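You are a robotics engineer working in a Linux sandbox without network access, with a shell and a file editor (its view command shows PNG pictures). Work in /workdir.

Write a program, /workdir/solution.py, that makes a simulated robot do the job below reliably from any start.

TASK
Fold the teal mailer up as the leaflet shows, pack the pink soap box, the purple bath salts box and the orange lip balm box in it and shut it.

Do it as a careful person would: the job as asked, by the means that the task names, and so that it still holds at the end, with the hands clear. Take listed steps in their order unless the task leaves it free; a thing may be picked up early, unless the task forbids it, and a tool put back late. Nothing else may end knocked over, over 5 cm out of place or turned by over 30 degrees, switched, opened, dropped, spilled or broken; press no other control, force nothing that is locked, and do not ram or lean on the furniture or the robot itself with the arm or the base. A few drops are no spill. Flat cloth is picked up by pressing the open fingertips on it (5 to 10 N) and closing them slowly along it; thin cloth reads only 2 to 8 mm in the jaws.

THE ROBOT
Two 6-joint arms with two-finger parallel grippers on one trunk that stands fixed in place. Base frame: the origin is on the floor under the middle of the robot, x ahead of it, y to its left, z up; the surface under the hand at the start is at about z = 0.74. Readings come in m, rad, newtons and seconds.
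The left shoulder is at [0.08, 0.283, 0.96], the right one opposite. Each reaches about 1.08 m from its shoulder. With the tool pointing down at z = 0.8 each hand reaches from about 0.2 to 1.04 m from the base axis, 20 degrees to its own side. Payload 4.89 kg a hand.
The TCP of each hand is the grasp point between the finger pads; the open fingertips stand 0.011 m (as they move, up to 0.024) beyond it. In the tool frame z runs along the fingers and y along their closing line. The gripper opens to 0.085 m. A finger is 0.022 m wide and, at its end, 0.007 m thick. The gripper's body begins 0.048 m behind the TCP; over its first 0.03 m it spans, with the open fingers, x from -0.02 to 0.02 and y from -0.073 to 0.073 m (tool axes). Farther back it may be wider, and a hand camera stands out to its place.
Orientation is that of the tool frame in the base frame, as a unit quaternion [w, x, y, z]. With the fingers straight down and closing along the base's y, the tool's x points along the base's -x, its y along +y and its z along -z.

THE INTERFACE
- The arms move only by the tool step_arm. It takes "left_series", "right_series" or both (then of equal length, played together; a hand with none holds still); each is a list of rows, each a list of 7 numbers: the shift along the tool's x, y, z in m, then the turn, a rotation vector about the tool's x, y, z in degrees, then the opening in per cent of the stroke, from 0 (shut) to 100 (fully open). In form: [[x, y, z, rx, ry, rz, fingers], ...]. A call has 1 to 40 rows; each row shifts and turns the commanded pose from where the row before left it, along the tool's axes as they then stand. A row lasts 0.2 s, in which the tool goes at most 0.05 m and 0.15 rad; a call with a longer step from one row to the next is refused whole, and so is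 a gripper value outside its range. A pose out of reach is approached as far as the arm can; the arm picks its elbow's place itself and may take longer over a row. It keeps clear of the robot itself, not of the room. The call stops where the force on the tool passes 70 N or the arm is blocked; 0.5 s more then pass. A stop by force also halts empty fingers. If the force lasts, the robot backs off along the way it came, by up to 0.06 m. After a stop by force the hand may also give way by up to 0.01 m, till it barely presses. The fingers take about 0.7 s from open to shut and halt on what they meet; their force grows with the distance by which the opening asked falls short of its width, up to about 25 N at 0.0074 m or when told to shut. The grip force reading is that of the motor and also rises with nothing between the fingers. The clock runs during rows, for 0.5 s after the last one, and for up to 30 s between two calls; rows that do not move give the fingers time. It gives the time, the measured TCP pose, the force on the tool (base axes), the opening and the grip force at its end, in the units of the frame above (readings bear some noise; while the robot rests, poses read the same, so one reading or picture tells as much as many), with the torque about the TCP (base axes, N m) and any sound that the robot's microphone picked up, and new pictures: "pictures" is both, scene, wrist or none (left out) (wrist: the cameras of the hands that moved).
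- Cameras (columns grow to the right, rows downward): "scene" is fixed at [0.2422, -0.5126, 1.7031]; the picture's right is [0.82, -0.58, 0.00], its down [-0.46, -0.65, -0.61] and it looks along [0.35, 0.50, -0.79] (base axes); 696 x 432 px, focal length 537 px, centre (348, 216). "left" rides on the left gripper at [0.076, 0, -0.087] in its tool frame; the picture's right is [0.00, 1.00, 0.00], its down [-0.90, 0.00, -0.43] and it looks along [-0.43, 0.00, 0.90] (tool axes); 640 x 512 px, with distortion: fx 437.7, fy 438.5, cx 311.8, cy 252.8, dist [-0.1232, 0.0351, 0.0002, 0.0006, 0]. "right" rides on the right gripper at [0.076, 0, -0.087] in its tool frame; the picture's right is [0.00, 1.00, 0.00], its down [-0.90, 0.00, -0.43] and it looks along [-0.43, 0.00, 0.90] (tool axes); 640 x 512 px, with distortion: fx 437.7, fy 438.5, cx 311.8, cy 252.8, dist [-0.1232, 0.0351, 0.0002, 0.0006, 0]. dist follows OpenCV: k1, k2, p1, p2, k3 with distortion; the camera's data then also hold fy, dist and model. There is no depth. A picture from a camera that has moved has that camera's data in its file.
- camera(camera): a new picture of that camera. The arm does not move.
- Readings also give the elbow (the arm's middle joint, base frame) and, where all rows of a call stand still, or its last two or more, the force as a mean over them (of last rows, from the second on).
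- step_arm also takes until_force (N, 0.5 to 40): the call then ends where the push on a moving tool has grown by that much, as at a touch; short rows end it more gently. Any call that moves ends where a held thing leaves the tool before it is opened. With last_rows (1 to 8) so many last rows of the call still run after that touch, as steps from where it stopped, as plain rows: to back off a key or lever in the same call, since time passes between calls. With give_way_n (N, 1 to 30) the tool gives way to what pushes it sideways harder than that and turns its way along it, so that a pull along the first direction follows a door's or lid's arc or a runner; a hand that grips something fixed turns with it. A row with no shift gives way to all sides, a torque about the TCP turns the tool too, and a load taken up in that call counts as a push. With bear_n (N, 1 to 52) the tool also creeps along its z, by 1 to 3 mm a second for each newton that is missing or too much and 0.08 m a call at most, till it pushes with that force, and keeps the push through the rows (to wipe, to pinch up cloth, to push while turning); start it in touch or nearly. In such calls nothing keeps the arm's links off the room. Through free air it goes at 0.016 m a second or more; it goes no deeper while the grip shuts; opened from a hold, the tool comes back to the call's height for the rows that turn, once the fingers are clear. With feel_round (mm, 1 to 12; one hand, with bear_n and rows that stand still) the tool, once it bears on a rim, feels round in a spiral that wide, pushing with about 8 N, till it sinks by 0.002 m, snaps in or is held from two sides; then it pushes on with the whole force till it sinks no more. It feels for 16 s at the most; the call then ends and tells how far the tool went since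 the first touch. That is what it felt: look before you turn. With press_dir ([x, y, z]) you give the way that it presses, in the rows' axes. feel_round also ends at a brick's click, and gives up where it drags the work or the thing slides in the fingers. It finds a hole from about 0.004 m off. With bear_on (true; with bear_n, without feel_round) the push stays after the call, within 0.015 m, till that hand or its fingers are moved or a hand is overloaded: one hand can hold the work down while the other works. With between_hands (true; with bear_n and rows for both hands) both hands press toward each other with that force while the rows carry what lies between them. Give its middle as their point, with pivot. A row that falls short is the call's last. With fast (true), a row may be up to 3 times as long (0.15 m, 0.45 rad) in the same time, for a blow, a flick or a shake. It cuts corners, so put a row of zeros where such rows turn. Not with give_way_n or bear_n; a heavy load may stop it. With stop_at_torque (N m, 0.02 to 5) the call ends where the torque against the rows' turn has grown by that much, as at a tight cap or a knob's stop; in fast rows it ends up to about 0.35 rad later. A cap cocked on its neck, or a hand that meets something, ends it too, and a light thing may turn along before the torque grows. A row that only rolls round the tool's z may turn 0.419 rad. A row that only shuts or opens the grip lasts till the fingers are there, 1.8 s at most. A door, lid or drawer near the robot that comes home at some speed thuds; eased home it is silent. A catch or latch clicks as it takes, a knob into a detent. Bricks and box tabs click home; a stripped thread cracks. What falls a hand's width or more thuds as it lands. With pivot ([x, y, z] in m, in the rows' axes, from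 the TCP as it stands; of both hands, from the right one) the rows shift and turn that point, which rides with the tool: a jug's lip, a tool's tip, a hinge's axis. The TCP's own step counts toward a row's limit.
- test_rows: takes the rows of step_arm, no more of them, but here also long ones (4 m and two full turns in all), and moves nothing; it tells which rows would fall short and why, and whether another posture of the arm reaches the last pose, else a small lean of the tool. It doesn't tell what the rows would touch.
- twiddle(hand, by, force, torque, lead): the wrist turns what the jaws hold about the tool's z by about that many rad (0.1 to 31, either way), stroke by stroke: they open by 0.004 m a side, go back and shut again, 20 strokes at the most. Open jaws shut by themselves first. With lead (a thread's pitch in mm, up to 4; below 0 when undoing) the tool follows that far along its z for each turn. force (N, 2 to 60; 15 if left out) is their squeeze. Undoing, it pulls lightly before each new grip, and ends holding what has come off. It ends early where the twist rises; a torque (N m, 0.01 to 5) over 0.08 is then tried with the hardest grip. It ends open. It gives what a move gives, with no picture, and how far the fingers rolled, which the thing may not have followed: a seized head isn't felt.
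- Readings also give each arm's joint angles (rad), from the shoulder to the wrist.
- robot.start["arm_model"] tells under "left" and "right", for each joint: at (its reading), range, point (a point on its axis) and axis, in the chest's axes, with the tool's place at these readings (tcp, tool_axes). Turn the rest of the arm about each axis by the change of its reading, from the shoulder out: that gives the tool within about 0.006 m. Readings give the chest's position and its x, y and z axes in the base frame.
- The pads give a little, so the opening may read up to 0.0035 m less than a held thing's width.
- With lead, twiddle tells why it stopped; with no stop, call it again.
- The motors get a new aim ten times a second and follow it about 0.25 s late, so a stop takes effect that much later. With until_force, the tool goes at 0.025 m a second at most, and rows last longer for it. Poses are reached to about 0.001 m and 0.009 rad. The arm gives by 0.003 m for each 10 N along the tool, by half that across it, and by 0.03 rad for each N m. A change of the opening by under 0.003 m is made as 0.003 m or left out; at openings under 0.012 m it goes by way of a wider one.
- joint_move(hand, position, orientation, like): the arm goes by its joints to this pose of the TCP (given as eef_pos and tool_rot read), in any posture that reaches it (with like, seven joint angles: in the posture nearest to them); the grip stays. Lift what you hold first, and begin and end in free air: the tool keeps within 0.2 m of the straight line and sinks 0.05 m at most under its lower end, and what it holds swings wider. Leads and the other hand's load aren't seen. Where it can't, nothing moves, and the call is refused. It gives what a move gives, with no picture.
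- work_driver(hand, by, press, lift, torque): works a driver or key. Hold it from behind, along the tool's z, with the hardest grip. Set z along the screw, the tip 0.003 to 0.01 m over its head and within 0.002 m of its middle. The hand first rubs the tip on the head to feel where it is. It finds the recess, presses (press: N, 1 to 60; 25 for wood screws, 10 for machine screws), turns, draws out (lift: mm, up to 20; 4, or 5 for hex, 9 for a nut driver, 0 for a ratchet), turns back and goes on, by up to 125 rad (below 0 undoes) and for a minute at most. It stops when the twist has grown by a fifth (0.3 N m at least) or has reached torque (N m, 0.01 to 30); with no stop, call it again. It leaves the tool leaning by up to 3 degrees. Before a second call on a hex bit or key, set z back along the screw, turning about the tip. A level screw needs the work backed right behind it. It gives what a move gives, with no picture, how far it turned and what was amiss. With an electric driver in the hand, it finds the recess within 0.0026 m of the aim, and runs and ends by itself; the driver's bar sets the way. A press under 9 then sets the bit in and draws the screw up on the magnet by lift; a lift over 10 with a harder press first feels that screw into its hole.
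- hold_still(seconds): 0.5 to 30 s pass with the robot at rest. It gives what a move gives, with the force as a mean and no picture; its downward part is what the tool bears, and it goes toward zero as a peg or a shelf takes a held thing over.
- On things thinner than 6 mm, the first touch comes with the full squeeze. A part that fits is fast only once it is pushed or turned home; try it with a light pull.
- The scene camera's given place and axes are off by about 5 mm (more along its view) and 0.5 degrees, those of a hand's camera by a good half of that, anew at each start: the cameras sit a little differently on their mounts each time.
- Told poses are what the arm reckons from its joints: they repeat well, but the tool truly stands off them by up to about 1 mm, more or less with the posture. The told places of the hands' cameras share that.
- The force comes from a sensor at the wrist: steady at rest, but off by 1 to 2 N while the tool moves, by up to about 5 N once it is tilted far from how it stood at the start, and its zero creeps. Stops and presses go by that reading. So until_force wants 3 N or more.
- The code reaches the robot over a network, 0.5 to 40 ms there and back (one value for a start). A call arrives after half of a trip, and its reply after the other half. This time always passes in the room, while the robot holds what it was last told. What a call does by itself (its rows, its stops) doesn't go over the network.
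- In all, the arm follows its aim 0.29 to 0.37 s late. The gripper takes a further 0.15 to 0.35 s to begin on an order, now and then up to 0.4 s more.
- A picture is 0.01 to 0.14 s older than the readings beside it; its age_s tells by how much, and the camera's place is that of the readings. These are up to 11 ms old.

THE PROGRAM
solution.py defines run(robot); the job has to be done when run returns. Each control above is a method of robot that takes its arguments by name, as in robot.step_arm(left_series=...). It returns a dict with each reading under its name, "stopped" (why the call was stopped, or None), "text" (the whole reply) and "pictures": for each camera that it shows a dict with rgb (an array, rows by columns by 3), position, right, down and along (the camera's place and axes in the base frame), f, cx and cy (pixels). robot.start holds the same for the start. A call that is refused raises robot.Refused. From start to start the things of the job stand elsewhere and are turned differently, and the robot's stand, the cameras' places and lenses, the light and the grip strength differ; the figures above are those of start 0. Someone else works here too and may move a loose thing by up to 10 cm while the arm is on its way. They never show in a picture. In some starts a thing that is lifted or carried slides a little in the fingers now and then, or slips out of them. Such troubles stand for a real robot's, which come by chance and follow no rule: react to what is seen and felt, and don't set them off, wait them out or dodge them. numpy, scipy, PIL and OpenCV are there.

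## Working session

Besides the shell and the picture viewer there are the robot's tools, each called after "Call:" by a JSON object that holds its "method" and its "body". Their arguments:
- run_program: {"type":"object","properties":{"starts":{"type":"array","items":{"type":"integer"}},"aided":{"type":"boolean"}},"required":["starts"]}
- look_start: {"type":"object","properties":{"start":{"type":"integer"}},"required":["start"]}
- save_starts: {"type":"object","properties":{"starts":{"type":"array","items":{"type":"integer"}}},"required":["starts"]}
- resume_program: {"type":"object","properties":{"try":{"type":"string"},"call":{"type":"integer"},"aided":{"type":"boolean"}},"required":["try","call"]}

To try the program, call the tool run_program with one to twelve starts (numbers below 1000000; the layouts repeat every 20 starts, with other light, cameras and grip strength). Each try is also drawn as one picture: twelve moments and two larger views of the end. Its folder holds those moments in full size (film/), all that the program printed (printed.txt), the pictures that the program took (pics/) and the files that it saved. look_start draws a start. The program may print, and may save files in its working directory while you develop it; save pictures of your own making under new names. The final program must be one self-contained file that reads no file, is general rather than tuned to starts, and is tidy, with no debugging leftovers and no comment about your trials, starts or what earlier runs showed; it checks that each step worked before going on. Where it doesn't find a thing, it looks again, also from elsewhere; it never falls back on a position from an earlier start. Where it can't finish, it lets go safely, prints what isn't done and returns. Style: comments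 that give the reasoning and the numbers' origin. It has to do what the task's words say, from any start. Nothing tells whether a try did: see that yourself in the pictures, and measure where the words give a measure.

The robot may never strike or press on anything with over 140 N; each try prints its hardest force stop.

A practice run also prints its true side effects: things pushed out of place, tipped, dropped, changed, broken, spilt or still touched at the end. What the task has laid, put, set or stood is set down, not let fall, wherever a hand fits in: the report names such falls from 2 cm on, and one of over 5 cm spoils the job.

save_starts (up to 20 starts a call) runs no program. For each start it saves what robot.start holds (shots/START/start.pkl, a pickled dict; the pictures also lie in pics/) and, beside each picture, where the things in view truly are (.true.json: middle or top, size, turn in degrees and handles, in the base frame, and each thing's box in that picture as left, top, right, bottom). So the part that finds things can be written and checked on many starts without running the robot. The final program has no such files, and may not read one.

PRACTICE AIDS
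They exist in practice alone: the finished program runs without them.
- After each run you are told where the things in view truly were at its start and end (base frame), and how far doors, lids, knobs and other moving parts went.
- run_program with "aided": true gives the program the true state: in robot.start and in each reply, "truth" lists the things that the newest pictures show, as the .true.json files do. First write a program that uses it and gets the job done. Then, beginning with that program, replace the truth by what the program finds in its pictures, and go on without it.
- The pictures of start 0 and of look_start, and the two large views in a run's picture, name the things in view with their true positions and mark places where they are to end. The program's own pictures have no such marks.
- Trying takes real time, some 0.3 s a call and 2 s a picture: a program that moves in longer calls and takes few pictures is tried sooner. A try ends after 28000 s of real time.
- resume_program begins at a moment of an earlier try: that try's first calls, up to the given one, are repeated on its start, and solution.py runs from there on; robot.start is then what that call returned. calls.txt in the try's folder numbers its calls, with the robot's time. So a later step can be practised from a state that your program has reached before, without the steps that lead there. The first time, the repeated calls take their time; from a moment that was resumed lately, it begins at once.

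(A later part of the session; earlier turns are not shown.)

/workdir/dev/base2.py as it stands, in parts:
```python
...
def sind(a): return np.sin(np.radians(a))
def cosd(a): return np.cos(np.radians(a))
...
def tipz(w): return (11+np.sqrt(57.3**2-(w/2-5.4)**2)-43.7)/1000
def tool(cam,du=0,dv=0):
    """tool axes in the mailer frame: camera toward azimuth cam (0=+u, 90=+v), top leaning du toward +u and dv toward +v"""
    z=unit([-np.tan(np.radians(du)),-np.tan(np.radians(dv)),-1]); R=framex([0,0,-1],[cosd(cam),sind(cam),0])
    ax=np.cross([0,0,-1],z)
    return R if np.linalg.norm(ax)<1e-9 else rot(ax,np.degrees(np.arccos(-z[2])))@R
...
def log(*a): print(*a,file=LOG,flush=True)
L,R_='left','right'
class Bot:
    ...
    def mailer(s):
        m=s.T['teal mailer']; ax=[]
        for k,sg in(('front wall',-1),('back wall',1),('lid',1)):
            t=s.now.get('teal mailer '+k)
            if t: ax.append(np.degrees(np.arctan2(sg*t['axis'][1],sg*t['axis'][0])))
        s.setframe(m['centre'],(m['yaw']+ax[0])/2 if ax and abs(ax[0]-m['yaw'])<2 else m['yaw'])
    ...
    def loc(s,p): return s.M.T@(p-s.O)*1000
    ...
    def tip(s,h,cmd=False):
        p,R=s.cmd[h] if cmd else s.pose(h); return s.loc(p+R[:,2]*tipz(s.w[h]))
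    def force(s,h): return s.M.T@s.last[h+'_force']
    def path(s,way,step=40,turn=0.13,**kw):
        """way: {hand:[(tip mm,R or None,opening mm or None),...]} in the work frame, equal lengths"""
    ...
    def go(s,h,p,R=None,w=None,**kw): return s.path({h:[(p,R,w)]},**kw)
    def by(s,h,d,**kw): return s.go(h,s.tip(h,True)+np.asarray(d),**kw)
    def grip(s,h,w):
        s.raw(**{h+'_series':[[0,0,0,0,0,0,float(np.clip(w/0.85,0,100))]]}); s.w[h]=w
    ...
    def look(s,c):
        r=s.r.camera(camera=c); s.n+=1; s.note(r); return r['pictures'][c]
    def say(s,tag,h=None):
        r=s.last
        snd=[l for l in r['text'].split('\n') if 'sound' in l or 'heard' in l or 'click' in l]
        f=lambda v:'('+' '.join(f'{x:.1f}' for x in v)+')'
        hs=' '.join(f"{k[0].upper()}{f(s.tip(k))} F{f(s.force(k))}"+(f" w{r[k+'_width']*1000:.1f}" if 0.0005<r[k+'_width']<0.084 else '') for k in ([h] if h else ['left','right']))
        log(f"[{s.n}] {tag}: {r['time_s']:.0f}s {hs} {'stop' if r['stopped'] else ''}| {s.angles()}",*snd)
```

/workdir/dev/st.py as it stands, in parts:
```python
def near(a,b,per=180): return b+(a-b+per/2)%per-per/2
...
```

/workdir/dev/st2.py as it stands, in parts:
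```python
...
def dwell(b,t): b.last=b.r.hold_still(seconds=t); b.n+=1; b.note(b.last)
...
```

Call:
{"method": "resume_program", "body": {"try": "042_start19", "call": 186, "aided": true}}

```text
start 19: the program ran to its end; ended at 416 s after 16 calls; force stops 0; side effects: none; picture: runs/043_start19/film.png
truly, at the start (base frame, m): teal mailer middle [0.442, 0.231, 0.741], turned -87.0 degrees; pink soap box middle [0.66, 0.445, 0.75], turned 78.0 degrees; teal mailer inside top [0.446, 0.232, 0.743], turned -87.0 degrees; purple bath salts box middle [0.641, 0.035, 0.749], turned -85.0 degrees; orange lip balm box middle [0.652, -0.165, 0.749], turned -42.0 degrees; teal mailer left lid wing middle [0.613, 0.347, 0.741], turned to 0.0 degrees (shut 90.0, open 0.0); teal mailer left back ear middle [0.523, 0.351, 0.741], turned to 0.0 degrees (shut 90.0, open 0.0); teal mailer right lid wing middle [0.625, 0.136, 0.741], turned to 0.0 degrees (shut 90.0, open 0.0); teal mailer right inner wall middle [0.454, 0.034, 0.741], turned to 0.0 degrees (shut 90.0, open 0.0); teal mailer right back ear middle [0.536, 0.121, 0.741], turned to 0.0 degrees (shut 90.0, open 0.0); teal mailer right wall top middle [0.452, 0.07, 0.741], turned to 0.0 degrees (shut 90.0, open 0.0); teal mailer left wall top middle [0.433, 0.393, 0.741], turned to 0.0 degrees (shut 90.0, open 0.0); teal mailer left inner wall middle [0.431, 0.428, 0.741], turned to 0.0 degrees (shut 90.0, open 0.0); teal mailer left outer wall middle [0.435, 0.357, 0.741], turned to -0.0 degrees (shut 90.0, open 0.0); teal mailer lid middle [0.619, 0.241, 0.741], turned to -0.0 degrees (shut 90.0, open 0.0); mailer leaflet middle [0.877, -0.288, 0.873], turned -89.0 degrees
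truly, at the end (base frame, m): teal mailer middle [0.45, 0.067, 0.741], turned -84.0 degrees; pink soap box middle [0.66, 0.445, 0.75], turned 78.0 degrees; teal mailer inside top [0.454, 0.068, 0.743], turned -84.0 degrees; teal mailer left wall top middle [0.441, 0.157, 0.806], turned to 93.6 degrees (shut 90.0, open 0.0); teal mailer right wall top middle [0.459, -0.022, 0.807], turned to 86.5 degrees (shut 90.0, open 0.0); teal mailer right inner wall middle [0.459, -0.019, 0.775], turned to 92.8 degrees (shut 90.0, open 0.0); teal mailer left outer wall middle [0.441, 0.16, 0.774], turned to 89.6 degrees (shut 90.0, open 0.0); teal mailer left inner wall middle [0.441, 0.153, 0.774], turned to 85.8 degrees (shut 90.0, open 0.0); teal mailer left front ear middle [0.409, 0.154, 0.773], turned to 89.5 degrees (shut 90.0, open 0.0); teal mailer right outer wall middle [0.459, -0.026, 0.774], turned to 89.6 degrees (shut 90.0, open 0.0); teal mailer right front ear middle [0.427, -0.025, 0.773], turned to 89.5 degrees (shut 90.0, open 0.0); teal mailer right back ear middle [0.491, -0.019, 0.773], turned to 89.5 degrees (shut 90.0, open 0.0); teal mailer left lid wing middle [0.503, 0.179, 0.861], turned to -1.2 degrees (shut 90.0, open 0.0); teal mailer lid middle [0.513, 0.074, 0.861], turned to -4.9 degrees (shut 90.0, open 0.0); teal mailer right lid wing middle [0.524, -0.032, 0.861], turned to -1.1 degrees (shut 90.0, open 0.0); teal mailer front wall middle [0.393, 0.062, 0.774], turned to 88.9 degrees (shut 90.0, open 0.0)
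truly, parts that move: teal mailer left lid wing turns from 90 (shut) to 0 (open) degrees: 0 at the start, -1.2 to 0 on the way, -1.2 at the end; teal mailer left back ear turns from 90 (shut) to 0 (open) degrees: 0 at the start, 0 to 89.7 on the way, 89.5 at the end; teal mailer right lid wing turns from 90 (shut) to 0 (open) degrees: 0 at the start, -1.1 to 0 on the way, -1.1 at the end; teal mailer right inner wall turns from 90 (shut) to 0 (open) degrees: 0 at the start, 0 to 92.8 on the way, 92.8 at the end; teal mailer right back ear turns from 90 (shut) to 0 (open) degrees: 0 at the start, 0 to 89.5 on the way, 89.5 at the end; teal mailer right wall top turns from 90 (shut) to 0 (open) degrees: 0 at the start, 0 to 86.7 on the way, 86.5 at the end; teal mailer left wall top turns from 90 (shut) to 0 (open) degrees: 0 at the start, 0 to 98.3 on the way, 93.6 at the end; teal mailer left inner wall turns from 90 (shut) to 0 (open) degrees: 0 at the start, 0 to 108.6 on the way, 85.8 at the end
```

```bash
cd /workdir; dev/L
```

```text
[1] start: 391s L(-84.5 -1.5 23.8) F(7.5 -2.2 5.4) w21.3 R(28.5 -3.1 5.4) F(6.5 -3.2 33.5) w25.5 | M(0 0 1) y0 F=87 B=87 lid=-5 Lo=89 Lt=90 Li=75 Ro=90 Rt=87 Ri=93 LFe=89 LBe=89 RBe=90
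[2] close: 392s L(-84.8 -1.5 23.7) F(9.2 -5.1 7.7) w20.7 R(28.3 -2.9 5.4) F(6.0 -2.6 33.1) w25.5 | M(0 0 1) y0 Li=77
[3] close: 394s L(-86.9 -1.0 24.2) F(9.3 -3.7 8.3) w18.0 R(28.2 -2.8 5.5) F(4.6 -2.3 32.8) w25.2 | M(0 0 1) y0 Lt=80 Li=89
[4] pinch: 395s L(-91.0 -1.0 24.5) F(2.9 -6.0 11.4) w9.3 R(28.0 -2.9 5.5) F(4.5 -0.9 34.9) w25.5 | M(-1 0 1) y0 Lt=72 Li=109
[6] lean: 398s L(-91.5 10.4 22.6) F(0.7 -0.9 1.4) w15.3 R(28.0 -2.9 5.5) F(4.7 -1.4 35.4) w25.5 | M(-1 0 1) y0 Lt=79 Li=100
[7] pinch: 400s L(-90.8 10.0 21.6) F(0.9 -4.1 1.4) w9.6 R(28.0 -2.9 5.5) F(5.5 -1.0 35.6) w25.5 | M(-1 0 1) y0  heard: click, click
[8] down: 402s L(-90.8 9.4 11.5) F(0.7 -4.9 47.3) w9.3 | M(-1 0 1) y0 Lt=95 Li=86
[9] down: 405s L(-90.8 9.1 11.1) F(1.2 -5.9 51.0) w9.3 | M(-1 0 1) y0 
[10] down: 408s L(-90.8 9.0 10.9) F(2.2 -5.7 49.0) w9.3 | M(-1 0 1) y0 
[11] down: 410s L(-90.8 9.0 10.8) F(1.9 -5.2 49.4) w9.3 | M(-1 0 1) y0 
OFF 12 left 16 ['head pan, tilt: [0.192, 0.915]']
[13] open: 413s L(-91.0 8.8 12.4) F(0.8 0.2 4.4) w29.7 | M(-1 0 1) y0 
OFF 15 right 15 ['head pan, tilt: [0.192, 0.915]']
[16] end: 416s L(-91.0 -10.0 80.0) F(0.7 -1.4 1.0) w29.7 R(46.1 -5.7 67.6) F(0.4 -0.3 -0.5) w25.2 | M(4 -5 1) y1 F=89
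```

```bash
cd /workdir
tail -1 runs/043*/calls.txt
cat > dev/e.py <<'E'
def pack(b,h,name,u,push):
    t=b.T[name]; b.mailer(); c=b.loc(np.array([*t['centre'][:2],.74])); W=t['size'][1]*1000
    cam=near(t['yaw']-b.yaw,-90); s=1 if h==R_ else -1
    b.path({h:[([s*170,-30,130],tool(-90),W+24),([c[0],c[1],110],tool(cam)),([c[0],c[1],25],),([c[0],c[1],8],)]},step=30)
    b.grip(h,W-3); b.say('grip',h); z=b.tip(h,True)[2]; F0=b.force(h)
    b.path({h:[([c[0],c[1],100],),([s*190,0,100],tool(-90)),([u,0,100],),([u,0,z+12],)]}); dwell(b,0.6); b.say('carry',h)
    b.go(h,[u,0,z+3.3],step=4); b.say('set',h)
    b.grip(h,W+6); b.go(h,[u,0,45])
    if push:
        d=np.sign(push); u0=u-d*(W/2+20)
        b.path({h:[([u0,0,45],None,0),([u0,0,9],),([push-d*(W/2+13),0,9],),([u0,0,9],)]},step=10); b.say('pushed',h)
    b.path({h:[([0,0,110],),([s*190,-40,160],)]}); b.look('scene'); log(b.loc(np.array(b.T[name]['centre'])),b.T[name]['yaw']-b.yaw)
def run(robot):
    b=Bot(robot); b.look('scene'); b.mailer()
    b.path({L:[([-120,-30,140],),([-220,-40,180],tool(-90))],R_:[([80,-10,140],),([220,-40,180],tool(-90))]}); b.look('scene')
    for n,c,y in(('pink soap box',[.66,.445,.75],78),('purple bath salts box',[.64,-.08,.749],0),('orange lip balm box',[.652,-.165,.749],-42)):
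        b.T[n]=dict(centre=c,yaw=y,size=[0,.03 if n[0]=='o' else .046])
    pack(b,L,'pink soap box',-18,-54); pack(b,R_,'purple bath salts box',18,54); pack(b,R_,'orange lip balm box',0,0)
    b.go(R_,[0,-30,170],tool(-90),85); b.look(R_); b.say('end')
    for n in b.now:
        if 'box' in n: log(n,b.loc(np.array(b.T[n]['centre'])),b.T[n]['yaw']-b.yaw)
E
cat dev/base2.py dev/st.py dev/st2.py dev/e.py > solution.py
```

```text
202 415.5 s camera
```

Call:
{"method": "resume_program", "body": {"try": "043_start19", "call": 202, "aided": true}}

```text
start 19: the program crashed; ended at 473 s after 26 calls; force stops 0; side effects: gift balm is still touched; picture: runs/044_start19/film.png
truly, at the start (base frame, m): teal mailer middle [0.442, 0.231, 0.741], turned -87.0 degrees; pink soap box middle [0.66, 0.445, 0.75], turned 78.0 degrees; teal mailer inside top [0.446, 0.232, 0.743], turned -87.0 degrees; purple bath salts box middle [0.641, 0.035, 0.749], turned -85.0 degrees; orange lip balm box middle [0.652, -0.165, 0.749], turned -42.0 degrees; teal mailer left lid wing middle [0.613, 0.347, 0.741], turned to 0.0 degrees (shut 90.0, open 0.0); teal mailer left back ear middle [0.523, 0.351, 0.741], turned to 0.0 degrees (shut 90.0, open 0.0); teal mailer right lid wing middle [0.625, 0.136, 0.741], turned to 0.0 degrees (shut 90.0, open 0.0); teal mailer right inner wall middle [0.454, 0.034, 0.741], turned to 0.0 degrees (shut 90.0, open 0.0); teal mailer right back ear middle [0.536, 0.121, 0.741], turned to 0.0 degrees (shut 90.0, open 0.0); teal mailer right wall top middle [0.452, 0.07, 0.741], turned to 0.0 degrees (shut 90.0, open 0.0); teal mailer left wall top middle [0.433, 0.393, 0.741], turned to 0.0 degrees (shut 90.0, open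 0.0); teal mailer left inner wall middle [0.431, 0.428, 0.741], turned to 0.0 degrees (shut 90.0, open 0.0); teal mailer left outer wall middle [0.435, 0.357, 0.741], turned to -0.0 degrees (shut 90.0, open 0.0); teal mailer lid middle [0.619, 0.241, 0.741], turned to -0.0 degrees (shut 90.0, open 0.0); mailer leaflet middle [0.877, -0.288, 0.873], turned -89.0 degrees
truly, at the end (base frame, m): teal mailer middle [0.384, 0.253, 0.741], turned -102.0 degrees; pink soap box middle [0.392, 0.288, 0.753], turned -7.0 degrees; teal mailer inside top [0.388, 0.252, 0.743], turned -102.0 degrees; purple bath salts box middle [0.453, 0.039, 0.749], turned 6.0 degrees; orange lip balm box middle [0.365, 0.174, 0.846], turned -13.0 degrees; teal mailer right wall top middle [0.366, 0.164, 0.807], turned to 86.2 degrees (shut 90.0, open 0.0); teal mailer right lid wing middle [0.419, 0.137, 0.862], turned to 1.3 degrees (shut 90.0, open 0.0); teal mailer lid middle [0.441, 0.241, 0.861], turned to -3.0 degrees (shut 90.0, open 0.0); teal mailer right inner wall middle [0.367, 0.168, 0.775], turned to 93.1 degrees (shut 90.0, open 0.0); teal mailer right outer wall middle [0.365, 0.161, 0.774], turned to 89.6 degrees (shut 90.0, open 0.0); teal mailer right front ear middle [0.335, 0.171, 0.773], turned to 89.5 degrees (shut 90.0, open 0.0); teal mailer front wall middle [0.329, 0.264, 0.774], turned to 89.5 degrees (shut 90.0, open 0.0); teal mailer back wall middle [0.439, 0.241, 0.774], turned to 90.8 degrees (shut 90.0, open 0.0); teal mailer left wall top middle [0.403, 0.341, 0.806], turned to 93.4 degrees (shut 90.0, open 0.0); teal mailer left inner wall middle [0.402, 0.337, 0.774], turned to 85.9 degrees (shut 90.0, open 0.0); teal mailer left outer wall middle [0.403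, 0.344, 0.774], turned to 89.6 degrees (shut 90.0, open 0.0)
truly, parts that move: teal mailer left lid wing turns from 90 (shut) to 0 (open) degrees: 0 at the start, -1.2 to 0 on the way, -1.2 at the end; teal mailer left back ear turns from 90 (shut) to 0 (open) degrees: 0 at the start, 0 to 0 on the way, 0 at the end; teal mailer right lid wing turns from 90 (shut) to 0 (open) degrees: 0 at the start, -1.4 to 2.1 on the way, 1.3 at the end; teal mailer right inner wall turns from 90 (shut) to 0 (open) degrees: 0 at the start, 0 to 93.1 on the way, 93.1 at the end; teal mailer right back ear turns from 90 (shut) to 0 (open) degrees: 0 at the start, 0 to 0 on the way, 0 at the end; teal mailer right wall top turns from 90 (shut) to 0 (open) degrees: 0 at the start, 0 to 86.7 on the way, 86.2 at the end; teal mailer left wall top turns from 90 (shut) to 0 (open) degrees: 0 at the start, 0 to 94.8 on the way, 93.4 at the end; teal mailer left inner wall turns from 90 (shut) to 0 (open) degrees: 0 at the start, 0 to 108.6 on the way, 85.9 at the end
Traceback (most recent call last):
  File "solution.py", line 309, in run
    pack(b,L,'pink soap box',-18,-54); pack(b,R_,'purple bath salts box',18,54); pack(b,R_,'orange lip balm box',0,0)
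                                                                                 ~~~~^^^^^^^^^^^^^^^^^^^^^^^^^^^^^^^^
  File "solution.py", line 297, in pack
    b.path({h:[([c[0],c[1],100],),([s*190,0,100],tool(-90)),([u,0,100],),([u,0,z+12],)]}); dwell(b,0.6); b.say('carry',h)
    ~~~~~~^^^^^^^^^^^^^^^^^^^^^^^^^^^^^^^^^^^^^^^^^^^^^^^^^^^^^^^^^^^^^^^^^^^^^^^^^^^^^^^
  File "solution.py", line 91, in path
    log('STOP',s.n,s.last['stopped'],short); raise RuntimeError('stop')
                                             ^^^^^^^^^^^^^^^^^^^^^^^^^^
RuntimeError: stop
```

```bash
cd /workdir; dev/L; ls runs/044*/pics
```

```text
[5] grip: 426s L(-354.3 247.5 4.3) F(-0.5 -0.1 0.3) w45.9 | M(0 0 1) y0 F=89 B=89 lid=-5 tuck=13 Lt=94 Ro=90 Rt=86 Ri=93
[7] carry: 432s L(-19.1 -1.2 13.9) F(0.3 -0.3 -0.3) w45.9 | M(0 0 1) y0 Lo=90 Li=86 LFe=90
[8] set: 433s L(-17.7 0.4 7.4) F(-0.3 -0.5 0.5) w45.9 | M(0 0 1) y0 
[11] pushed: 440s L(25.1 -0.1 8.8) F(-0.7 -0.7 0.4) | M(-11 0 1) y-1 
[-51.244    0.2289  13.    ] 91.14470343125018
[15] grip: 447s R(173.1 176.2 1.4) F(0.5 0.5 0.6) w45.6 | M(15 31 1) y19 
[17] carry: 452s R(17.7 -0.2 13.8) F(0.6 0.6 -0.3) w45.6 | M(-148 -46 1) y-17 B=91 lid=-2 Rw=2
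[18] set: 453s R(17.9 -0.3 5.1) F(0.2 -0.1 -0.4) w45.6 | M(-148 -46 1) y-17 
[21] pushed: 459s R(-25.1 -0.4 8.7) F(2.1 0.5 0.3) | M(-177 -51 1) y-18 
[39.2009  0.5369  9.    ] 90.92861772105789
[25] grip: 469s R(342.2 356.2 4.2) F(0.1 0.7 0.4) w29.7 | M(0 0 1) y0 
STOP 26 None ['right hand out of reach, approached as far as the arm can: row 17 (row 17: the arm would meet the other arm; short by 0.038 m and 0.0 rad)']
257_scene.json
257_scene.png
258_scene.json
258_scene.png
260_scene.json
260_scene.png
271_scene.json
271_scene.png
281_scene.json
281_scene.png
```

```bash
cd /workdir; cat > dev/e.py <<'E'
def pack(b,h,name,u,push):
    t=b.T[name]; b.mailer(); c=b.loc(np.array([*t['centre'][:2],.74])); W=t['size'][1]*1000
    cam=near(t['yaw']-b.yaw,-90); s=1 if h==R_ else -1; far=s*max(250,abs(c[0]))
    b.path({h:[([far,-30,130],tool(-90),W+24),([far,c[1],110],),([c[0],c[1],60],tool(cam)),([c[0],c[1],25],),([c[0],c[1],12],)]},step=30)
    b.grip(h,W-3); b.say('grip',h); z=b.tip(h,True)[2]; F0=b.force(h)
    b.path({h:[([c[0],c[1],45],),([far,c[1],45],),([far,-5,45],tool(-90)),([s*160,-5,90],),([u,-5,90],),([u,0,z+14],)]}); dwell(b,0.6); b.say('carry',h)
    b.go(h,[u,0,z+3.3],step=4); b.say('set',h)
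    b.grip(h,W+6); b.go(h,[u,0,45])
    if push:
        d=np.sign(push); u0=u-d*(W/2+20)
        b.path({h:[([u0,0,45],None,0),([u0,0,9],),([push-d*(W/2+13),0,9],),([u0,0,9],)]},step=10); b.say('pushed',h)
    b.path({h:[([0,-10,100],),([s*220,-40,120],)]}); b.look('scene'); log(b.loc(np.array(b.T[name]['centre'])),b.T[name]['yaw']-b.yaw)
def run(robot):
    b=Bot(robot); b.look('scene'); b.mailer()
    b.path({L:[([-120,-30,140],),([-250,-40,180],tool(-90))],R_:[([80,-20,140],),([250,-40,180],tool(-90))]}); b.look('scene')
    for n,c,y in(('pink soap box',[.66,.445,.75],78),('purple bath salts box',[.64,-.08,.749],0),('orange lip balm box',[.652,-.165,.749],-42)):
        b.T[n]=dict(centre=c,yaw=y,size=[0,.03 if n[0]=='o' else .046])
    pack(b,L,'pink soap box',-18,-54); pack(b,R_,'purple bath salts box',18,54); pack(b,R_,'orange lip balm box',0,0)
    b.go(R_,[0,-30,170],tool(-90),85); b.look(R_); b.say('end')
    for n in b.now:
        if 'box' in n: log(n,b.loc(np.array(b.T[n]['centre'])),b.T[n]['yaw']-b.yaw)
E
cat dev/base2.py dev/st.py dev/st2.py dev/e.py > solution.py
```

```text
(no output)
```

Call:
{"method": "resume_program", "body": {"try": "043_start19", "call": 202, "aided": true}}

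```text
start 19: the program crashed; ended at 462 s after 21 calls; force stops 1, the hardest at 93 N; side effects: gift soap is still touched; picture: runs/045_start19/film.png
truly, at the start (base frame, m): teal mailer middle [0.442, 0.231, 0.741], turned -87.0 degrees; pink soap box middle [0.66, 0.445, 0.75], turned 78.0 degrees; teal mailer inside top [0.446, 0.232, 0.743], turned -87.0 degrees; purple bath salts box middle [0.641, 0.035, 0.749], turned -85.0 degrees; orange lip balm box middle [0.652, -0.165, 0.749], turned -42.0 degrees; teal mailer left lid wing middle [0.613, 0.347, 0.741], turned to 0.0 degrees (shut 90.0, open 0.0); teal mailer left back ear middle [0.523, 0.351, 0.741], turned to 0.0 degrees (shut 90.0, open 0.0); teal mailer right lid wing middle [0.625, 0.136, 0.741], turned to 0.0 degrees (shut 90.0, open 0.0); teal mailer right inner wall middle [0.454, 0.034, 0.741], turned to 0.0 degrees (shut 90.0, open 0.0); teal mailer right back ear middle [0.536, 0.121, 0.741], turned to 0.0 degrees (shut 90.0, open 0.0); teal mailer right wall top middle [0.452, 0.07, 0.741], turned to 0.0 degrees (shut 90.0, open 0.0); teal mailer left wall top middle [0.433, 0.393, 0.741], turned to 0.0 degrees (shut 90.0, open 0.0); teal mailer left inner wall middle [0.431, 0.428, 0.741], turned to 0.0 degrees (shut 90.0, open 0.0); teal mailer left outer wall middle [0.435, 0.357, 0.741], turned to -0.0 degrees (shut 90.0, open 0.0); teal mailer lid middle [0.619, 0.241, 0.741], turned to -0.0 degrees (shut 90.0, open 0.0); mailer leaflet middle [0.877, -0.288, 0.873], turned -89.0 degrees
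truly, at the end (base frame, m): teal mailer middle [0.452, 0.063, 0.741], turned -85.0 degrees; pink soap box middle [0.447, 0.11, 0.753], turned 5.0 degrees; teal mailer inside top [0.456, 0.063, 0.743], turned -85.0 degrees; purple bath salts box middle [0.455, 0.036, 0.752], turned 9.0 degrees; orange lip balm box middle [0.652, -0.165, 0.749], turned -42.0 degrees; teal mailer front wall middle [0.395, 0.058, 0.774], turned to 89.2 degrees (shut 90.0, open 0.0); teal mailer back wall middle [0.509, 0.068, 0.774], turned to 89.1 degrees (shut 90.0, open 0.0); teal mailer left inner wall middle [0.444, 0.149, 0.774], turned to 85.8 degrees (shut 90.0, open 0.0); teal mailer left outer wall middle [0.444, 0.156, 0.774], turned to 89.6 degrees (shut 90.0, open 0.0); teal mailer left wall top middle [0.444, 0.153, 0.806], turned to 93.6 degrees (shut 90.0, open 0.0); teal mailer left front ear middle [0.412, 0.15, 0.773], turned to 89.5 degrees (shut 90.0, open 0.0); teal mailer lid middle [0.514, 0.069, 0.861], turned to -4.6 degrees (shut 90.0, open 0.0); teal mailer right inner wall middle [0.46, -0.023, 0.775], turned to 92.8 degrees (shut 90.0, open 0.0); teal mailer right wall top middle [0.46, -0.027, 0.807], turned to 86.5 degrees (shut 90.0, open 0.0); teal mailer left lid wing middle [0.505, 0.174, 0.861], turned to -1.2 degrees (shut 90.0, open 0.0); teal mailer tuck flap middle [0.516, 0.069, 0.944], turned to 12.6 degrees (shut 90.0, open 0.0)
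truly, parts that move: teal mailer left lid wing turns from 90 (shut) to 0 (open) degrees: 0 at the start, -1.2 to 0 on the way, -1.2 at the end; teal mailer left back ear turns from 90 (shut) to 0 (open) degrees: 0 at the start, 0 to 0 on the way, 0 at the end; teal mailer right lid wing turns from 90 (shut) to 0 (open) degrees: 0 at the start, -1.1 to 0 on the way, -1.1 at the end; teal mailer right inner wall turns from 90 (shut) to 0 (open) degrees: 0 at the start, 0 to 92.8 on the way, 92.8 at the end; teal mailer right back ear turns from 90 (shut) to 0 (open) degrees: 0 at the start, 0 to 0 on the way, 0 at the end; teal mailer right wall top turns from 90 (shut) to 0 (open) degrees: 0 at the start, 0 to 86.5 on the way, 86.5 at the end; teal mailer left wall top turns from 90 (shut) to 0 (open) degrees: 0 at the start, 0 to 93.6 on the way, 93.6 at the end; teal mailer left inner wall turns from 90 (shut) to 0 (open) degrees: 0 at the start, 0 to 85.8 on the way, 85.8 at the end
Traceback (most recent call last):
  File "solution.py", line 309, in run
    pack(b,L,'pink soap box',-18,-54); pack(b,R_,'purple bath salts box',18,54); pack(b,R_,'orange lip balm box',0,0)
                                       ~~~~^^^^^^^^^^^^^^^^^^^^^^^^^^^^^^^^^^^^
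  File "solution.py", line 302, in pack
    b.path({h:[([u0,0,45],None,0),([u0,0,9],),([push-d*(W/2+13),0,9],),([u0,0,9],)]},step=10); b.say('pushed',h)
    ~~~~~~^^^^^^^^^^^^^^^^^^^^^^^^^^^^^^^^^^^^^^^^^^^^^^^^^^^^^^^^^^^^^^^^^^^^^^^^^^^^^^^^^^^
  File "solution.py", line 91, in path
    log('STOP',s.n,s.last['stopped'],short); raise RuntimeError('stop')
                                             ^^^^^^^^^^^^^^^^^^^^^^^^^^
RuntimeError: stop
```

```bash
cd /workdir; dev/L; ls runs/045*/pics; tail -1 runs/045*/calls.txt
```

```text
[5] grip: 428s L(-354.3 247.9 7.8) F(0.1 -0.1 0.6) w45.9 | M(0 0 1) y0 F=89 B=89 lid=-5 tuck=13 Ro=90 Rt=86 Ri=93 RFe=90
[7] carry: 434s L(-18.6 -1.4 19.9) F(-0.2 -0.2 -0.5) w45.9 | M(0 0 1) y0 Lo=90 Lt=94 Li=86 LFe=90
[8] set: 435s L(-17.1 0.1 10.9) F(0.1 -0.1 0.1) w45.9 | M(0 0 1) y0 
[11] pushed: 442s L(25.4 0.1 8.6) F(-0.7 -0.4 0.0) | M(-11 0 1) y-1 
[-50.3533  -0.7407  13.    ] 91.0
[15] grip: 450s R(173.5 176.4 6.1) F(-0.0 -0.5 1.7) w45.6 | M(0 0 1) y-0 
[17] carry: 455s R(17.8 0.1 19.5) F(0.2 0.2 -0.3) w45.6 | M(0 0 1) y-0 
[18] set: 456s R(18.1 -0.3 9.1) F(1.0 0.2 0.0) w45.6 | M(0 0 1) y-0 
STOP 21 stopped in row 18 (right hand): the force on the tool passed its limit at 93 N (the readings are from after the stop); the commanded pose is now the measured one []
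258_scene.json
258_scene.png
259_scene.json
259_scene.png
261_scene.json
261_scene.png
272_scene.json
272_scene.png
223 462.2 s step_arm
```

```bash
cd /workdir
cat > dev/e.py <<'E'
def pack(b,h,name,u,lean):
    t=b.T[name]; b.mailer(); c=b.loc(np.array([*t['centre'][:2],.74])); W=t['size'][1]*1000; H=t['size'][2]*1000
    cam=near(t['yaw']-b.yaw,-90); s=1 if h==R_ else -1; far=s*max(250,abs(c[0])); up=H-11
    b.path({h:[([far,-30,130],tool(-90),W+24),([far,c[1],110],),([c[0],c[1],60],tool(cam)),([c[0],c[1],28],),([c[0],c[1],up+(tipz(W)-tipz(W+24))*1000],)]},step=30)
    b.grip(h,W-3); b.say('grip',h); up=b.tip(h)[2]
    R=tool(-90,lean,0); p=np.array([u+np.sign(lean)*W/2*(1-cosd(lean))+up*sind(lean),2,3+W/2*abs(sind(lean))+up*cosd(lean)])
    b.path({h:[([c[0],c[1],45],),([far,c[1],45],),([far,-5,45],tool(-90)),([s*160,-5,90],),([p[0]*0.8,-3,90],R),(p+Z*14,)]}); dwell(b,0.6); b.say('carry',h)
    b.go(h,p+Z*0.5,step=4); b.say('set',h)
    b.grip(h,W+(11 if lean else 4)); b.say('open',h)
    b.path({h:[(p-R[:,2]*25,),([0,-10,100],tool(-90)),([s*220,-40,120],)]}); b.look('scene'); log(b.loc(np.array(b.T[name]['centre'])),b.T[name]['yaw']-b.yaw)
def run(robot):
    b=Bot(robot); b.look('scene'); b.mailer()
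    b.path({L:[([-120,-30,140],),([-250,-40,180],tool(-90))],R_:[([80,-20,140],),([250,-40,180],tool(-90))]}); b.look('scene')
    for n,c,y,S in(('pink soap box',[.66,.445,.75],78,[.07,.046,.02]),('purple bath salts box',[.64,-.08,.749],0,[.07,.046,.018]),('orange lip balm box',[.652,-.165,.749],-42,[.066,.03,.018])):
        b.T[n]=dict(centre=c,yaw=y,size=S)
    pack(b,R_,'purple bath salts box',48,-18); pack(b,R_,'orange lip balm box',-56,18); pack(b,L,'pink soap box',-8,0)
    b.go(R_,[0,-30,170],tool(-90),85); b.look(R_); b.say('end')
    for n in b.now:
        if 'box' in n: log(n,b.loc(np.array(b.T[n]['centre'])),b.T[n]['yaw']-b.yaw)
E
cat dev/base2.py dev/st.py dev/st2.py dev/e.py > solution.py
```

```text
(no output)
```

Call:
{"method": "resume_program", "body": {"try": "043_start19", "call": 202, "aided": true}}

```text
start 19: the program ran to its end; ended at 475 s after 29 calls; force stops 0; side effects: none; picture: runs/046_start19/film.png
truly, at the start (base frame, m): teal mailer middle [0.442, 0.231, 0.741], turned -87.0 degrees; pink soap box middle [0.66, 0.445, 0.75], turned 78.0 degrees; teal mailer inside top [0.446, 0.232, 0.743], turned -87.0 degrees; purple bath salts box middle [0.641, 0.035, 0.749], turned -85.0 degrees; orange lip balm box middle [0.652, -0.165, 0.749], turned -42.0 degrees; teal mailer left lid wing middle [0.613, 0.347, 0.741], turned to 0.0 degrees (shut 90.0, open 0.0); teal mailer left back ear middle [0.523, 0.351, 0.741], turned to 0.0 degrees (shut 90.0, open 0.0); teal mailer right lid wing middle [0.625, 0.136, 0.741], turned to 0.0 degrees (shut 90.0, open 0.0); teal mailer right inner wall middle [0.454, 0.034, 0.741], turned to 0.0 degrees (shut 90.0, open 0.0); teal mailer right back ear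 middle [0.536, 0.121, 0.741], turned to 0.0 degrees (shut 90.0, open 0.0); teal mailer right wall top middle [0.452, 0.07, 0.741], turned to 0.0 degrees (shut 90.0, open 0.0); teal mailer left wall top middle [0.433, 0.393, 0.741], turned to 0.0 degrees (shut 90.0, open 0.0); teal mailer left inner wall middle [0.431, 0.428, 0.741], turned to 0.0 degrees (shut 90.0, open 0.0); teal mailer left outer wall middle [0.435, 0.357, 0.741], turned to -0.0 degrees (shut 90.0, open 0.0); teal mailer lid middle [0.619, 0.241, 0.741], turned to -0.0 degrees (shut 90.0, open 0.0); mailer leaflet middle [0.877, -0.288, 0.873], turned -89.0 degrees
truly, at the end (base frame, m): teal mailer middle [0.45, 0.067, 0.741], turned -84.0 degrees; pink soap box middle [0.451, 0.075, 0.753], turned 5.0 degrees; teal mailer inside top [0.454, 0.068, 0.743], turned -84.0 degrees; purple bath salts box middle [0.457, 0.02, 0.752], turned 6.0 degrees; orange lip balm box middle [0.446, 0.123, 0.752], turned 6.0 degrees; teal mailer tuck flap middle [0.515, 0.074, 0.944], turned to 12.6 degrees (shut 90.0, open 0.0); teal mailer lid middle [0.513, 0.074, 0.861], turned to -4.9 degrees (shut 90.0, open 0.0); teal mailer right wall top middle [0.459, -0.022, 0.807], turned to 86.5 degrees (shut 90.0, open 0.0); teal mailer front wall middle [0.393, 0.062, 0.774], turned to 89.1 degrees (shut 90.0, open 0.0); teal mailer left wall top middle [0.441, 0.157, 0.806], turned to 93.6 degrees (shut 90.0, open 0.0); teal mailer right lid wing middle [0.524, -0.032, 0.861], turned to -1.1 degrees (shut 90.0, open 0.0); teal mailer left lid wing middle [0.503, 0.179, 0.861], turned to -1.2 degrees (shut 90.0, open 0.0); teal mailer left front ear middle [0.409, 0.154, 0.773], turned to 89.5 degrees (shut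 90.0, open 0.0); teal mailer left outer wall middle [0.441, 0.16, 0.774], turned to 89.6 degrees (shut 90.0, open 0.0); teal mailer back wall middle [0.507, 0.073, 0.774], turned to 89.0 degrees (shut 90.0, open 0.0); teal mailer right inner wall middle [0.459, -0.019, 0.775], turned to 92.8 degrees (shut 90.0, open 0.0)
truly, parts that move: teal mailer left lid wing turns from 90 (shut) to 0 (open) degrees: 0 at the start, -1.2 to 0 on the way, -1.2 at the end; teal mailer left back ear turns from 90 (shut) to 0 (open) degrees: 0 at the start, 0 to 0 on the way, 0 at the end; teal mailer right lid wing turns from 90 (shut) to 0 (open) degrees: 0 at the start, -1.1 to 0 on the way, -1.1 at the end; teal mailer right inner wall turns from 90 (shut) to 0 (open) degrees: 0 at the start, 0 to 92.8 on the way, 92.8 at the end; teal mailer right back ear turns from 90 (shut) to 0 (open) degrees: 0 at the start, 0 to 0 on the way, 0 at the end; teal mailer right wall top turns from 90 (shut) to 0 (open) degrees: 0 at the start, 0 to 86.5 on the way, 86.5 at the end; teal mailer left wall top turns from 90 (shut) to 0 (open) degrees: 0 at the start, 0 to 93.6 on the way, 93.6 at the end; teal mailer left inner wall turns from 90 (shut) to 0 (open) degrees: 0 at the start, 0 to 85.8 on the way, 85.8 at the end
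```

```bash
cd /workdir; dev/L; ls runs/046*/pics; tail -1 runs/046*/calls.txt
```

```text
[5] grip: 425s R(165.3 174.0 6.2) F(-0.4 -0.4 1.2) w45.6 | M(0 0 1) y0 B=89 lid=-5 Lo=90 Lt=94 Ro=90 Rt=86 Ri=93 LFe=90 RFe=90
[7] carry: 430s R(44.1 2.1 29.2) F(-0.2 0.6 -0.2) w45.6 | M(0 0 1) y0 F=89 Li=86
[8] set: 432s R(44.2 2.0 16.6) F(0.0 0.4 -0.9) w45.6 | M(0 0 1) y0 
[9] open: 433s R(43.4 2.0 18.9) F(0.2 0.1 -0.4) w57.3 | M(0 0 1) y0 
[45.3807  1.2634 12.    ] 90.0
[13] grip: 441s R(251.4 176.4 6.0) F(0.5 0.3 -0.3) w29.7 | M(0 0 1) y0 
[15] carry: 447s R(-53.8 1.1 26.9) F(0.9 0.1 0.2) w29.7 | M(0 0 1) y0 
[16] set: 448s R(-54.1 1.3 13.4) F(0.9 -0.3 0.5) w29.7 | M(0 0 1) y0 
[17] open: 450s R(-53.6 1.3 14.7) F(0.9 -0.2 0.5) w41.1 | M(0 0 1) y0 
[-56.1113   1.8755  12.    ] 90.0
[21] grip: 461s L(-353.7 247.7 9.9) F(-0.0 -0.4 0.4) w45.9 | M(0 0 1) y0 tuck=13
[23] carry: 467s L(-9.5 -0.1 25.3) F(0.3 -0.5 -0.2) w45.9 | M(0 0 1) y0 
[24] set: 469s L(-8.5 2.3 15.2) F(-2.1 -3.1 8.2) w45.9 | M(0 0 1) y0 
[25] open: 470s L(-8.6 2.0 16.5) F(-0.0 -0.4 0.4) w50.4 | M(0 0 1) y0 
[-7.8516  1.8307 13.    ] 89.0
[29] end: 475s L(-219.7 -38.9 120.8) F(0.3 -0.4 0.0) w50.4 R(0.8 -29.9 169.2) F(0.9 -0.2 0.0) | M(0 0 1) y0 
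pink soap box [-7.8516  1.8307 13.    ] 89.0
purple bath salts box [47.4742  2.0488 12.    ] 90.0
orange lip balm box [-56.1113   1.8755  12.    ] 90.0
258_scene.json
258_scene.png
259_scene.json
259_scene.png
261_scene.json
261_scene.png
269_scene.json
269_scene.png
277_scene.json
277_scene.png
285_scene.json
285_scene.png
287_right.json
287_right.png
231 475.4 s camera
```

```bash
cd /workdir
cp dev/e.py dev/pack_old.py
cat > dev/st3.py <<'E'
def txt(b): log([l for l in b.last['text'].split('\n') if not l.startswith(('left','right','chest','time_s','truth','head'))])
def dr(x): return np.array([0,-sind(x),cosd(x)])
def lidframe(b):
    B=b.A['B']; return np.array([0,56.5+65*cosd(B),1.5+65*sind(B)]),B-90+b.A['lid']
def pinch_front(b,g):
    su=1 if g==R_ else -1; R=tool(-90+90*su,20*su,0); v=-56.5-45*cosd(b.A['F'])
    b.path({g:[([su*70,v-10,130],R,24),([su*47,v,80],),([su*35,v,46],)]},step=25); b.grip(g,0); b.say('pinch',g)
def unpinch(b,g):
    su=1 if g==R_ else -1
    b.grip(g,24); p=b.tip(g,True); b.path({g:[(p+[su*14,0,40],),([su*200,-70,170],)]})
def wing_pose(su,H,a,w,s=50,rho=41,lean=25):
    U=np.array([su,0,0.]); n=dr(a+90); out=U*sind(w)-n*cosd(w)
    p=H+U*82+s*dr(a)+rho*(U*cosd(w)+n*sind(w))+10.5*out
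    az=np.array([su*sind(w),cosd(w)])*np.tan(np.radians(lean))
    return p,tool(-90+su*(180-w),*np.degrees(np.arctan(az))),0
def wing(b,su,top):
    h=R_ if su>0 else L; H,a=lidframe(b); P=lambda w:wing_pose(su,H,a,w)
    p,R,_=P(-22)
    b.path({h:[([su*230,-20,150],tool(-90+su*120),0),([su*230,p[1]+10,140],R),(p,)]})
    for w0,w1 in((-22,50),(50,100),(100,top)):
        b.path({h:[P(w) for w in np.linspace(w0,w1,9)[1:]]}); b.say('wing',h)
    dwell(b,3)
    b.path({h:[P(w) for w in np.linspace(top,65,7)[1:]]+[([su*200,-30,150],)]}); b.say('rel',h)
def flap(b,h,top=112):
    H,a=lidframe(b); t0=b.A['tuck']; K=H+109.5*dr(a); U=np.array([20 if h==R_ else -20,0,0]); R=tool(-90)
    E=K+59*dr(a+t0)+U
    b.path({h:[(U*8+[0,0,280],R,0),(E+Z*30,),(E+Z*4,)]}); b.say('above',h)
    def P(t):
        d=np.interp(t,[60,100],[59,52]); return K+U+d*dr(a+t)+1.5*abs(sind(a+t))*Z,tool(-90,0,-np.interp(t,[50,110],[0,25])),0
    b.go(h,E-Z*5,step=3); b.say('on',h)
    for t1,t2 in((t0+15,45),(45,80),(80,top)):
        b.path({h:[P(t) for t in np.linspace(t1,t2,7)]}); b.say('flap',h)
    b.path({h:[P(t) for t in np.linspace(top,55,5)[1:]]}); b.by(h,[0,0,40]); b.say('rel',h)
def straddle(H,a,t,delta,u,cam,d1=36,extra=0):
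    K=H+109.5*dr(a)+[u,0,0]; phi=a-delta; P1=K+d1*dr(a+t)+1.5*dr(a+t-90)
    w=((P1-K)@dr(a+90)+1.5)/cosd(delta)
    return P1-(w-extra)/2*dr(phi+90),tool(cam,0,-phi),w+extra
E
cat > dev/e.py <<'E'
def run(robot):
    b=Bot(robot); b.look('scene'); b.mailer(); b.say('start')
    b.go(R_,[220,-40,170]); pinch_front(b,L); wing(b,1,146); unpinch(b,L)
    pinch_front(b,R_); wing(b,-1,146); b.look('scene'); b.say('wings')
    flap(b,L); b.look('scene'); b.say('end')
E
cat dev/base2.py dev/st.py dev/st2.py dev/st3.py dev/e.py > solution.py
```

```text
(no output)
```

Call:
{"method": "resume_program", "body": {"try": "046_start19", "call": 231, "aided": true}}

```text
start 19: the program crashed; ended at 490 s after 5 calls; force stops 0; side effects: gift front is still touched; picture: runs/047_start19/film.png
truly, at the start (base frame, m): teal mailer middle [0.442, 0.231, 0.741], turned -87.0 degrees; pink soap box middle [0.66, 0.445, 0.75], turned 78.0 degrees; teal mailer inside top [0.446, 0.232, 0.743], turned -87.0 degrees; purple bath salts box middle [0.641, 0.035, 0.749], turned -85.0 degrees; orange lip balm box middle [0.652, -0.165, 0.749], turned -42.0 degrees; teal mailer left lid wing middle [0.613, 0.347, 0.741], turned to 0.0 degrees (shut 90.0, open 0.0); teal mailer left back ear middle [0.523, 0.351, 0.741], turned to 0.0 degrees (shut 90.0, open 0.0); teal mailer right lid wing middle [0.625, 0.136, 0.741], turned to 0.0 degrees (shut 90.0, open 0.0); teal mailer right inner wall middle [0.454, 0.034, 0.741], turned to 0.0 degrees (shut 90.0, open 0.0); teal mailer right back ear middle [0.536, 0.121, 0.741], turned to 0.0 degrees (shut 90.0, open 0.0); teal mailer right wall top middle [0.452, 0.07, 0.741], turned to 0.0 degrees (shut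 90.0, open 0.0); teal mailer left wall top middle [0.433, 0.393, 0.741], turned to 0.0 degrees (shut 90.0, open 0.0); teal mailer left inner wall middle [0.431, 0.428, 0.741], turned to 0.0 degrees (shut 90.0, open 0.0); teal mailer left outer wall middle [0.435, 0.357, 0.741], turned to -0.0 degrees (shut 90.0, open 0.0); teal mailer lid middle [0.619, 0.241, 0.741], turned to -0.0 degrees (shut 90.0, open 0.0); mailer leaflet middle [0.877, -0.288, 0.873], turned -89.0 degrees
truly, at the end (base frame, m): teal mailer middle [0.449, 0.067, 0.742], turned -84.0 degrees; pink soap box middle [0.45, 0.075, 0.753], turned 5.0 degrees; teal mailer inside top [0.453, 0.068, 0.743], turned -84.0 degrees; purple bath salts box middle [0.456, 0.02, 0.752], turned 6.0 degrees; teal mailer front wall middle [0.393, 0.062, 0.774], turned to 90.0 degrees (shut 90.0, open 0.0); teal mailer left front ear middle [0.408, 0.154, 0.773], turned to 89.5 degrees (shut 90.0, open 0.0); teal mailer left wall top middle [0.44, 0.157, 0.806], turned to 93.6 degrees (shut 90.0, open 0.0); teal mailer left inner wall middle [0.44, 0.153, 0.774], turned to 85.8 degrees (shut 90.0, open 0.0); teal mailer left outer wall middle [0.439, 0.16, 0.774], turned to 89.6 degrees (shut 90.0, open 0.0); teal mailer back wall middle [0.505, 0.073, 0.774], turned to 89.2 degrees (shut 90.0, open 0.0); teal mailer right lid wing middle [0.522, -0.032, 0.861], turned to -1.1 degrees (shut 90.0, open 0.0); teal mailer lid middle [0.511, 0.074, 0.861], turned to -4.7 degrees (shut 90.0, open 0.0); teal mailer right wall top middle [0.458, -0.022, 0.807], turned to 86.5 degrees (shut 90.0, open 0.0); teal mailer right inner wall middle [0.457, -0.019, 0.775], turned to 92.8 degrees (shut 90.0, open 0.0); teal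 mailer left lid wing middle [0.501, 0.179, 0.861], turned to -1.2 degrees (shut 90.0, open 0.0); teal mailer right outer wall middle [0.458, -0.026, 0.774], turned to 89.6 degrees (shut 90.0, open 0.0)
truly, parts that move: teal mailer left lid wing turns from 90 (shut) to 0 (open) degrees: 0 at the start, -1.2 to 0 on the way, -1.2 at the end; teal mailer left back ear turns from 90 (shut) to 0 (open) degrees: 0 at the start, 0 to 0 on the way, 0 at the end; teal mailer right lid wing turns from 90 (shut) to 0 (open) degrees: 0 at the start, -1.1 to 0 on the way, -1.1 at the end; teal mailer right inner wall turns from 90 (shut) to 0 (open) degrees: 0 at the start, 0 to 92.8 on the way, 92.8 at the end; teal mailer right back ear turns from 90 (shut) to 0 (open) degrees: 0 at the start, 0 to 0 on the way, 0 at the end; teal mailer right wall top turns from 90 (shut) to 0 (open) degrees: 0 at the start, 0 to 86.5 on the way, 86.5 at the end; teal mailer left wall top turns from 90 (shut) to 0 (open) degrees: 0 at the start, 0 to 93.6 on the way, 93.6 at the end; teal mailer left inner wall turns from 90 (shut) to 0 (open) degrees: 0 at the start, 0 to 85.8 on the way, 85.8 at the end
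Traceback (most recent call last):
  File "solution.py", line 331, in run
    b.go(R_,[220,-40,170]); pinch_front(b,L); wing(b,1,146); unpinch(b,L)
                                              ~~~~^^^^^^^^^
  File "solution.py", line 310, in wing
    b.path({h:[([su*230,-20,150],tool(-90+su*120),0),([su*230,p[1]+10,140],R),(p,)]})
    ~~~~~~^^^^^^^^^^^^^^^^^^^^^^^^^^^^^^^^^^^^^^^^^^^^^^^^^^^^^^^^^^^^^^^^^^^^^^^^^^^
  File "solution.py", line 91, in path
    log('STOP',s.n,s.last['stopped'],short); raise RuntimeError('stop')
                                             ^^^^^^^^^^^^^^^^^^^^^^^^^^
RuntimeError: stop
```

```bash
cd /workdir; dev/L; tail -1 runs/047*/calls.txt
```

```text
[1] start: 475s L(-219.6 -39.5 120.8) F(0.5 -0.2 -0.3) w50.4 R(0.9 -30.0 169.3) F(0.6 -0.5 -0.2) | M(0 0 1) y0 F=89 B=89 lid=-5 tuck=13 Lo=90 Lt=94 Rt=86 Ri=93 LFe=90
[4] pinch: 484s L(-35.7 -57.2 45.5) F(-0.3 -0.8 0.3) w2.7 | M(-1 -1 2) y0 Li=86 RFe=90
STOP 5 None ['right hand out of reach, approached as far as the arm can: row 28 (row 28: joint 6 at its end (1 is at the shoulder); short by 0.01 m and 0.122 rad)']
236 490.0 s step_arm
```

```bash
cd /workdir; python3 - <<'E'
s=open('dev/st3.py').read()
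s=s.replace("tool(-90+su*(180-w),*np.degrees(np.arctan(az))),0","tool(-90+su*(180-max(w,15)),*np.degrees(np.arctan(az))),0")
open('dev/st3.py','w').write(s)
E
cat dev/base2.py dev/st.py dev/st2.py dev/st3.py dev/e.py > solution.py
```

```text
(no output)
```

Call:
{"method": "resume_program", "body": {"try": "046_start19", "call": 231, "aided": true}}

```text
start 19: the program ran to its end; ended at 545 s after 29 calls; force stops 0; side effects: gift front is still touched; picture: runs/048_start19/film.png
truly, at the start (base frame, m): teal mailer middle [0.442, 0.231, 0.741], turned -87.0 degrees; pink soap box middle [0.66, 0.445, 0.75], turned 78.0 degrees; teal mailer inside top [0.446, 0.232, 0.743], turned -87.0 degrees; purple bath salts box middle [0.641, 0.035, 0.749], turned -85.0 degrees; orange lip balm box middle [0.652, -0.165, 0.749], turned -42.0 degrees; teal mailer left lid wing middle [0.613, 0.347, 0.741], turned to 0.0 degrees (shut 90.0, open 0.0); teal mailer left back ear middle [0.523, 0.351, 0.741], turned to 0.0 degrees (shut 90.0, open 0.0); teal mailer right lid wing middle [0.625, 0.136, 0.741], turned to 0.0 degrees (shut 90.0, open 0.0); teal mailer right inner wall middle [0.454, 0.034, 0.741], turned to 0.0 degrees (shut 90.0, open 0.0); teal mailer right back ear middle [0.536, 0.121, 0.741], turned to 0.0 degrees (shut 90.0, open 0.0); teal mailer right wall top middle [0.452, 0.07, 0.741], turned to 0.0 degrees (shut 90.0, open 0.0); teal mailer left wall top middle [0.433, 0.393, 0.741], turned to 0.0 degrees (shut 90.0, open 0.0); teal mailer left inner wall middle [0.431, 0.428, 0.741], turned to 0.0 degrees (shut 90.0, open 0.0); teal mailer left outer wall middle [0.435, 0.357, 0.741], turned to -0.0 degrees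 (shut 90.0, open 0.0); teal mailer lid middle [0.619, 0.241, 0.741], turned to -0.0 degrees (shut 90.0, open 0.0); mailer leaflet middle [0.877, -0.288, 0.873], turned -89.0 degrees
truly, at the end (base frame, m): teal mailer middle [0.45, 0.068, 0.742], turned -84.0 degrees; pink soap box middle [0.451, 0.076, 0.753], turned 6.0 degrees; teal mailer inside top [0.454, 0.068, 0.743], turned -84.0 degrees; purple bath salts box middle [0.457, 0.021, 0.752], turned 6.0 degrees; orange lip balm box middle [0.446, 0.123, 0.752], turned 6.0 degrees; teal mailer front wall middle [0.394, 0.062, 0.774], turned to 89.8 degrees (shut 90.0, open 0.0); teal mailer right front ear middle [0.428, -0.025, 0.773], turned to 89.5 degrees (shut 90.0, open 0.0); teal mailer right wall top middle [0.46, -0.022, 0.807], turned to 86.5 degrees (shut 90.0, open 0.0); teal mailer right inner wall middle [0.459, -0.018, 0.775], turned to 92.9 degrees (shut 90.0, open 0.0); teal mailer right outer wall middle [0.46, -0.026, 0.774], turned to 89.6 degrees (shut 90.0, open 0.0); teal mailer tuck flap middle [0.487, 0.071, 0.933], turned to 55.1 degrees (shut 90.0, open 0.0); teal mailer right lid wing middle [0.494, -0.014, 0.862], turned to 82.1 degrees (shut 90.0, open 0.0); teal mailer back wall middle [0.507, 0.073, 0.774], turned to 89.1 degrees (shut 90.0, open 0.0); teal mailer lid middle [0.509, 0.074, 0.861], turned to -0.8 degrees (shut 90.0, open 0.0); teal mailer left front ear middle [0.409, 0.154, 0.773], turned to 89.5 degrees (shut 90.0, open 0.0); teal mailer left wall top middle [0.441, 0.157, 0.806], turned to 93.6 degrees (shut 90.0, open 0.0)
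truly, parts that move: teal mailer left lid wing turns from 90 (shut) to 0 (open) degrees: 0 at the start, -1.2 to 146.3 on the way, 83.1 at the end; teal mailer left back ear turns from 90 (shut) to 0 (open) degrees: 0 at the start, 0 to 0 on the way, 0 at the end; teal mailer right lid wing turns from 90 (shut) to 0 (open) degrees: 0 at the start, -1.1 to 145.4 on the way, 82.1 at the end; teal mailer right inner wall turns from 90 (shut) to 0 (open) degrees: 0 at the start, 0 to 92.9 on the way, 92.9 at the end; teal mailer right back ear turns from 90 (shut) to 0 (open) degrees: 0 at the start, 0 to 0 on the way, 0 at the end; teal mailer right wall top turns from 90 (shut) to 0 (open) degrees: 0 at the start, 0 to 86.5 on the way, 86.5 at the end; teal mailer left wall top turns from 90 (shut) to 0 (open) degrees: 0 at the start, 0 to 93.6 on the way, 93.6 at the end; teal mailer left inner wall turns from 90 (shut) to 0 (open) degrees: 0 at the start, 0 to 85.8 on the way, 85.8 at the end
```

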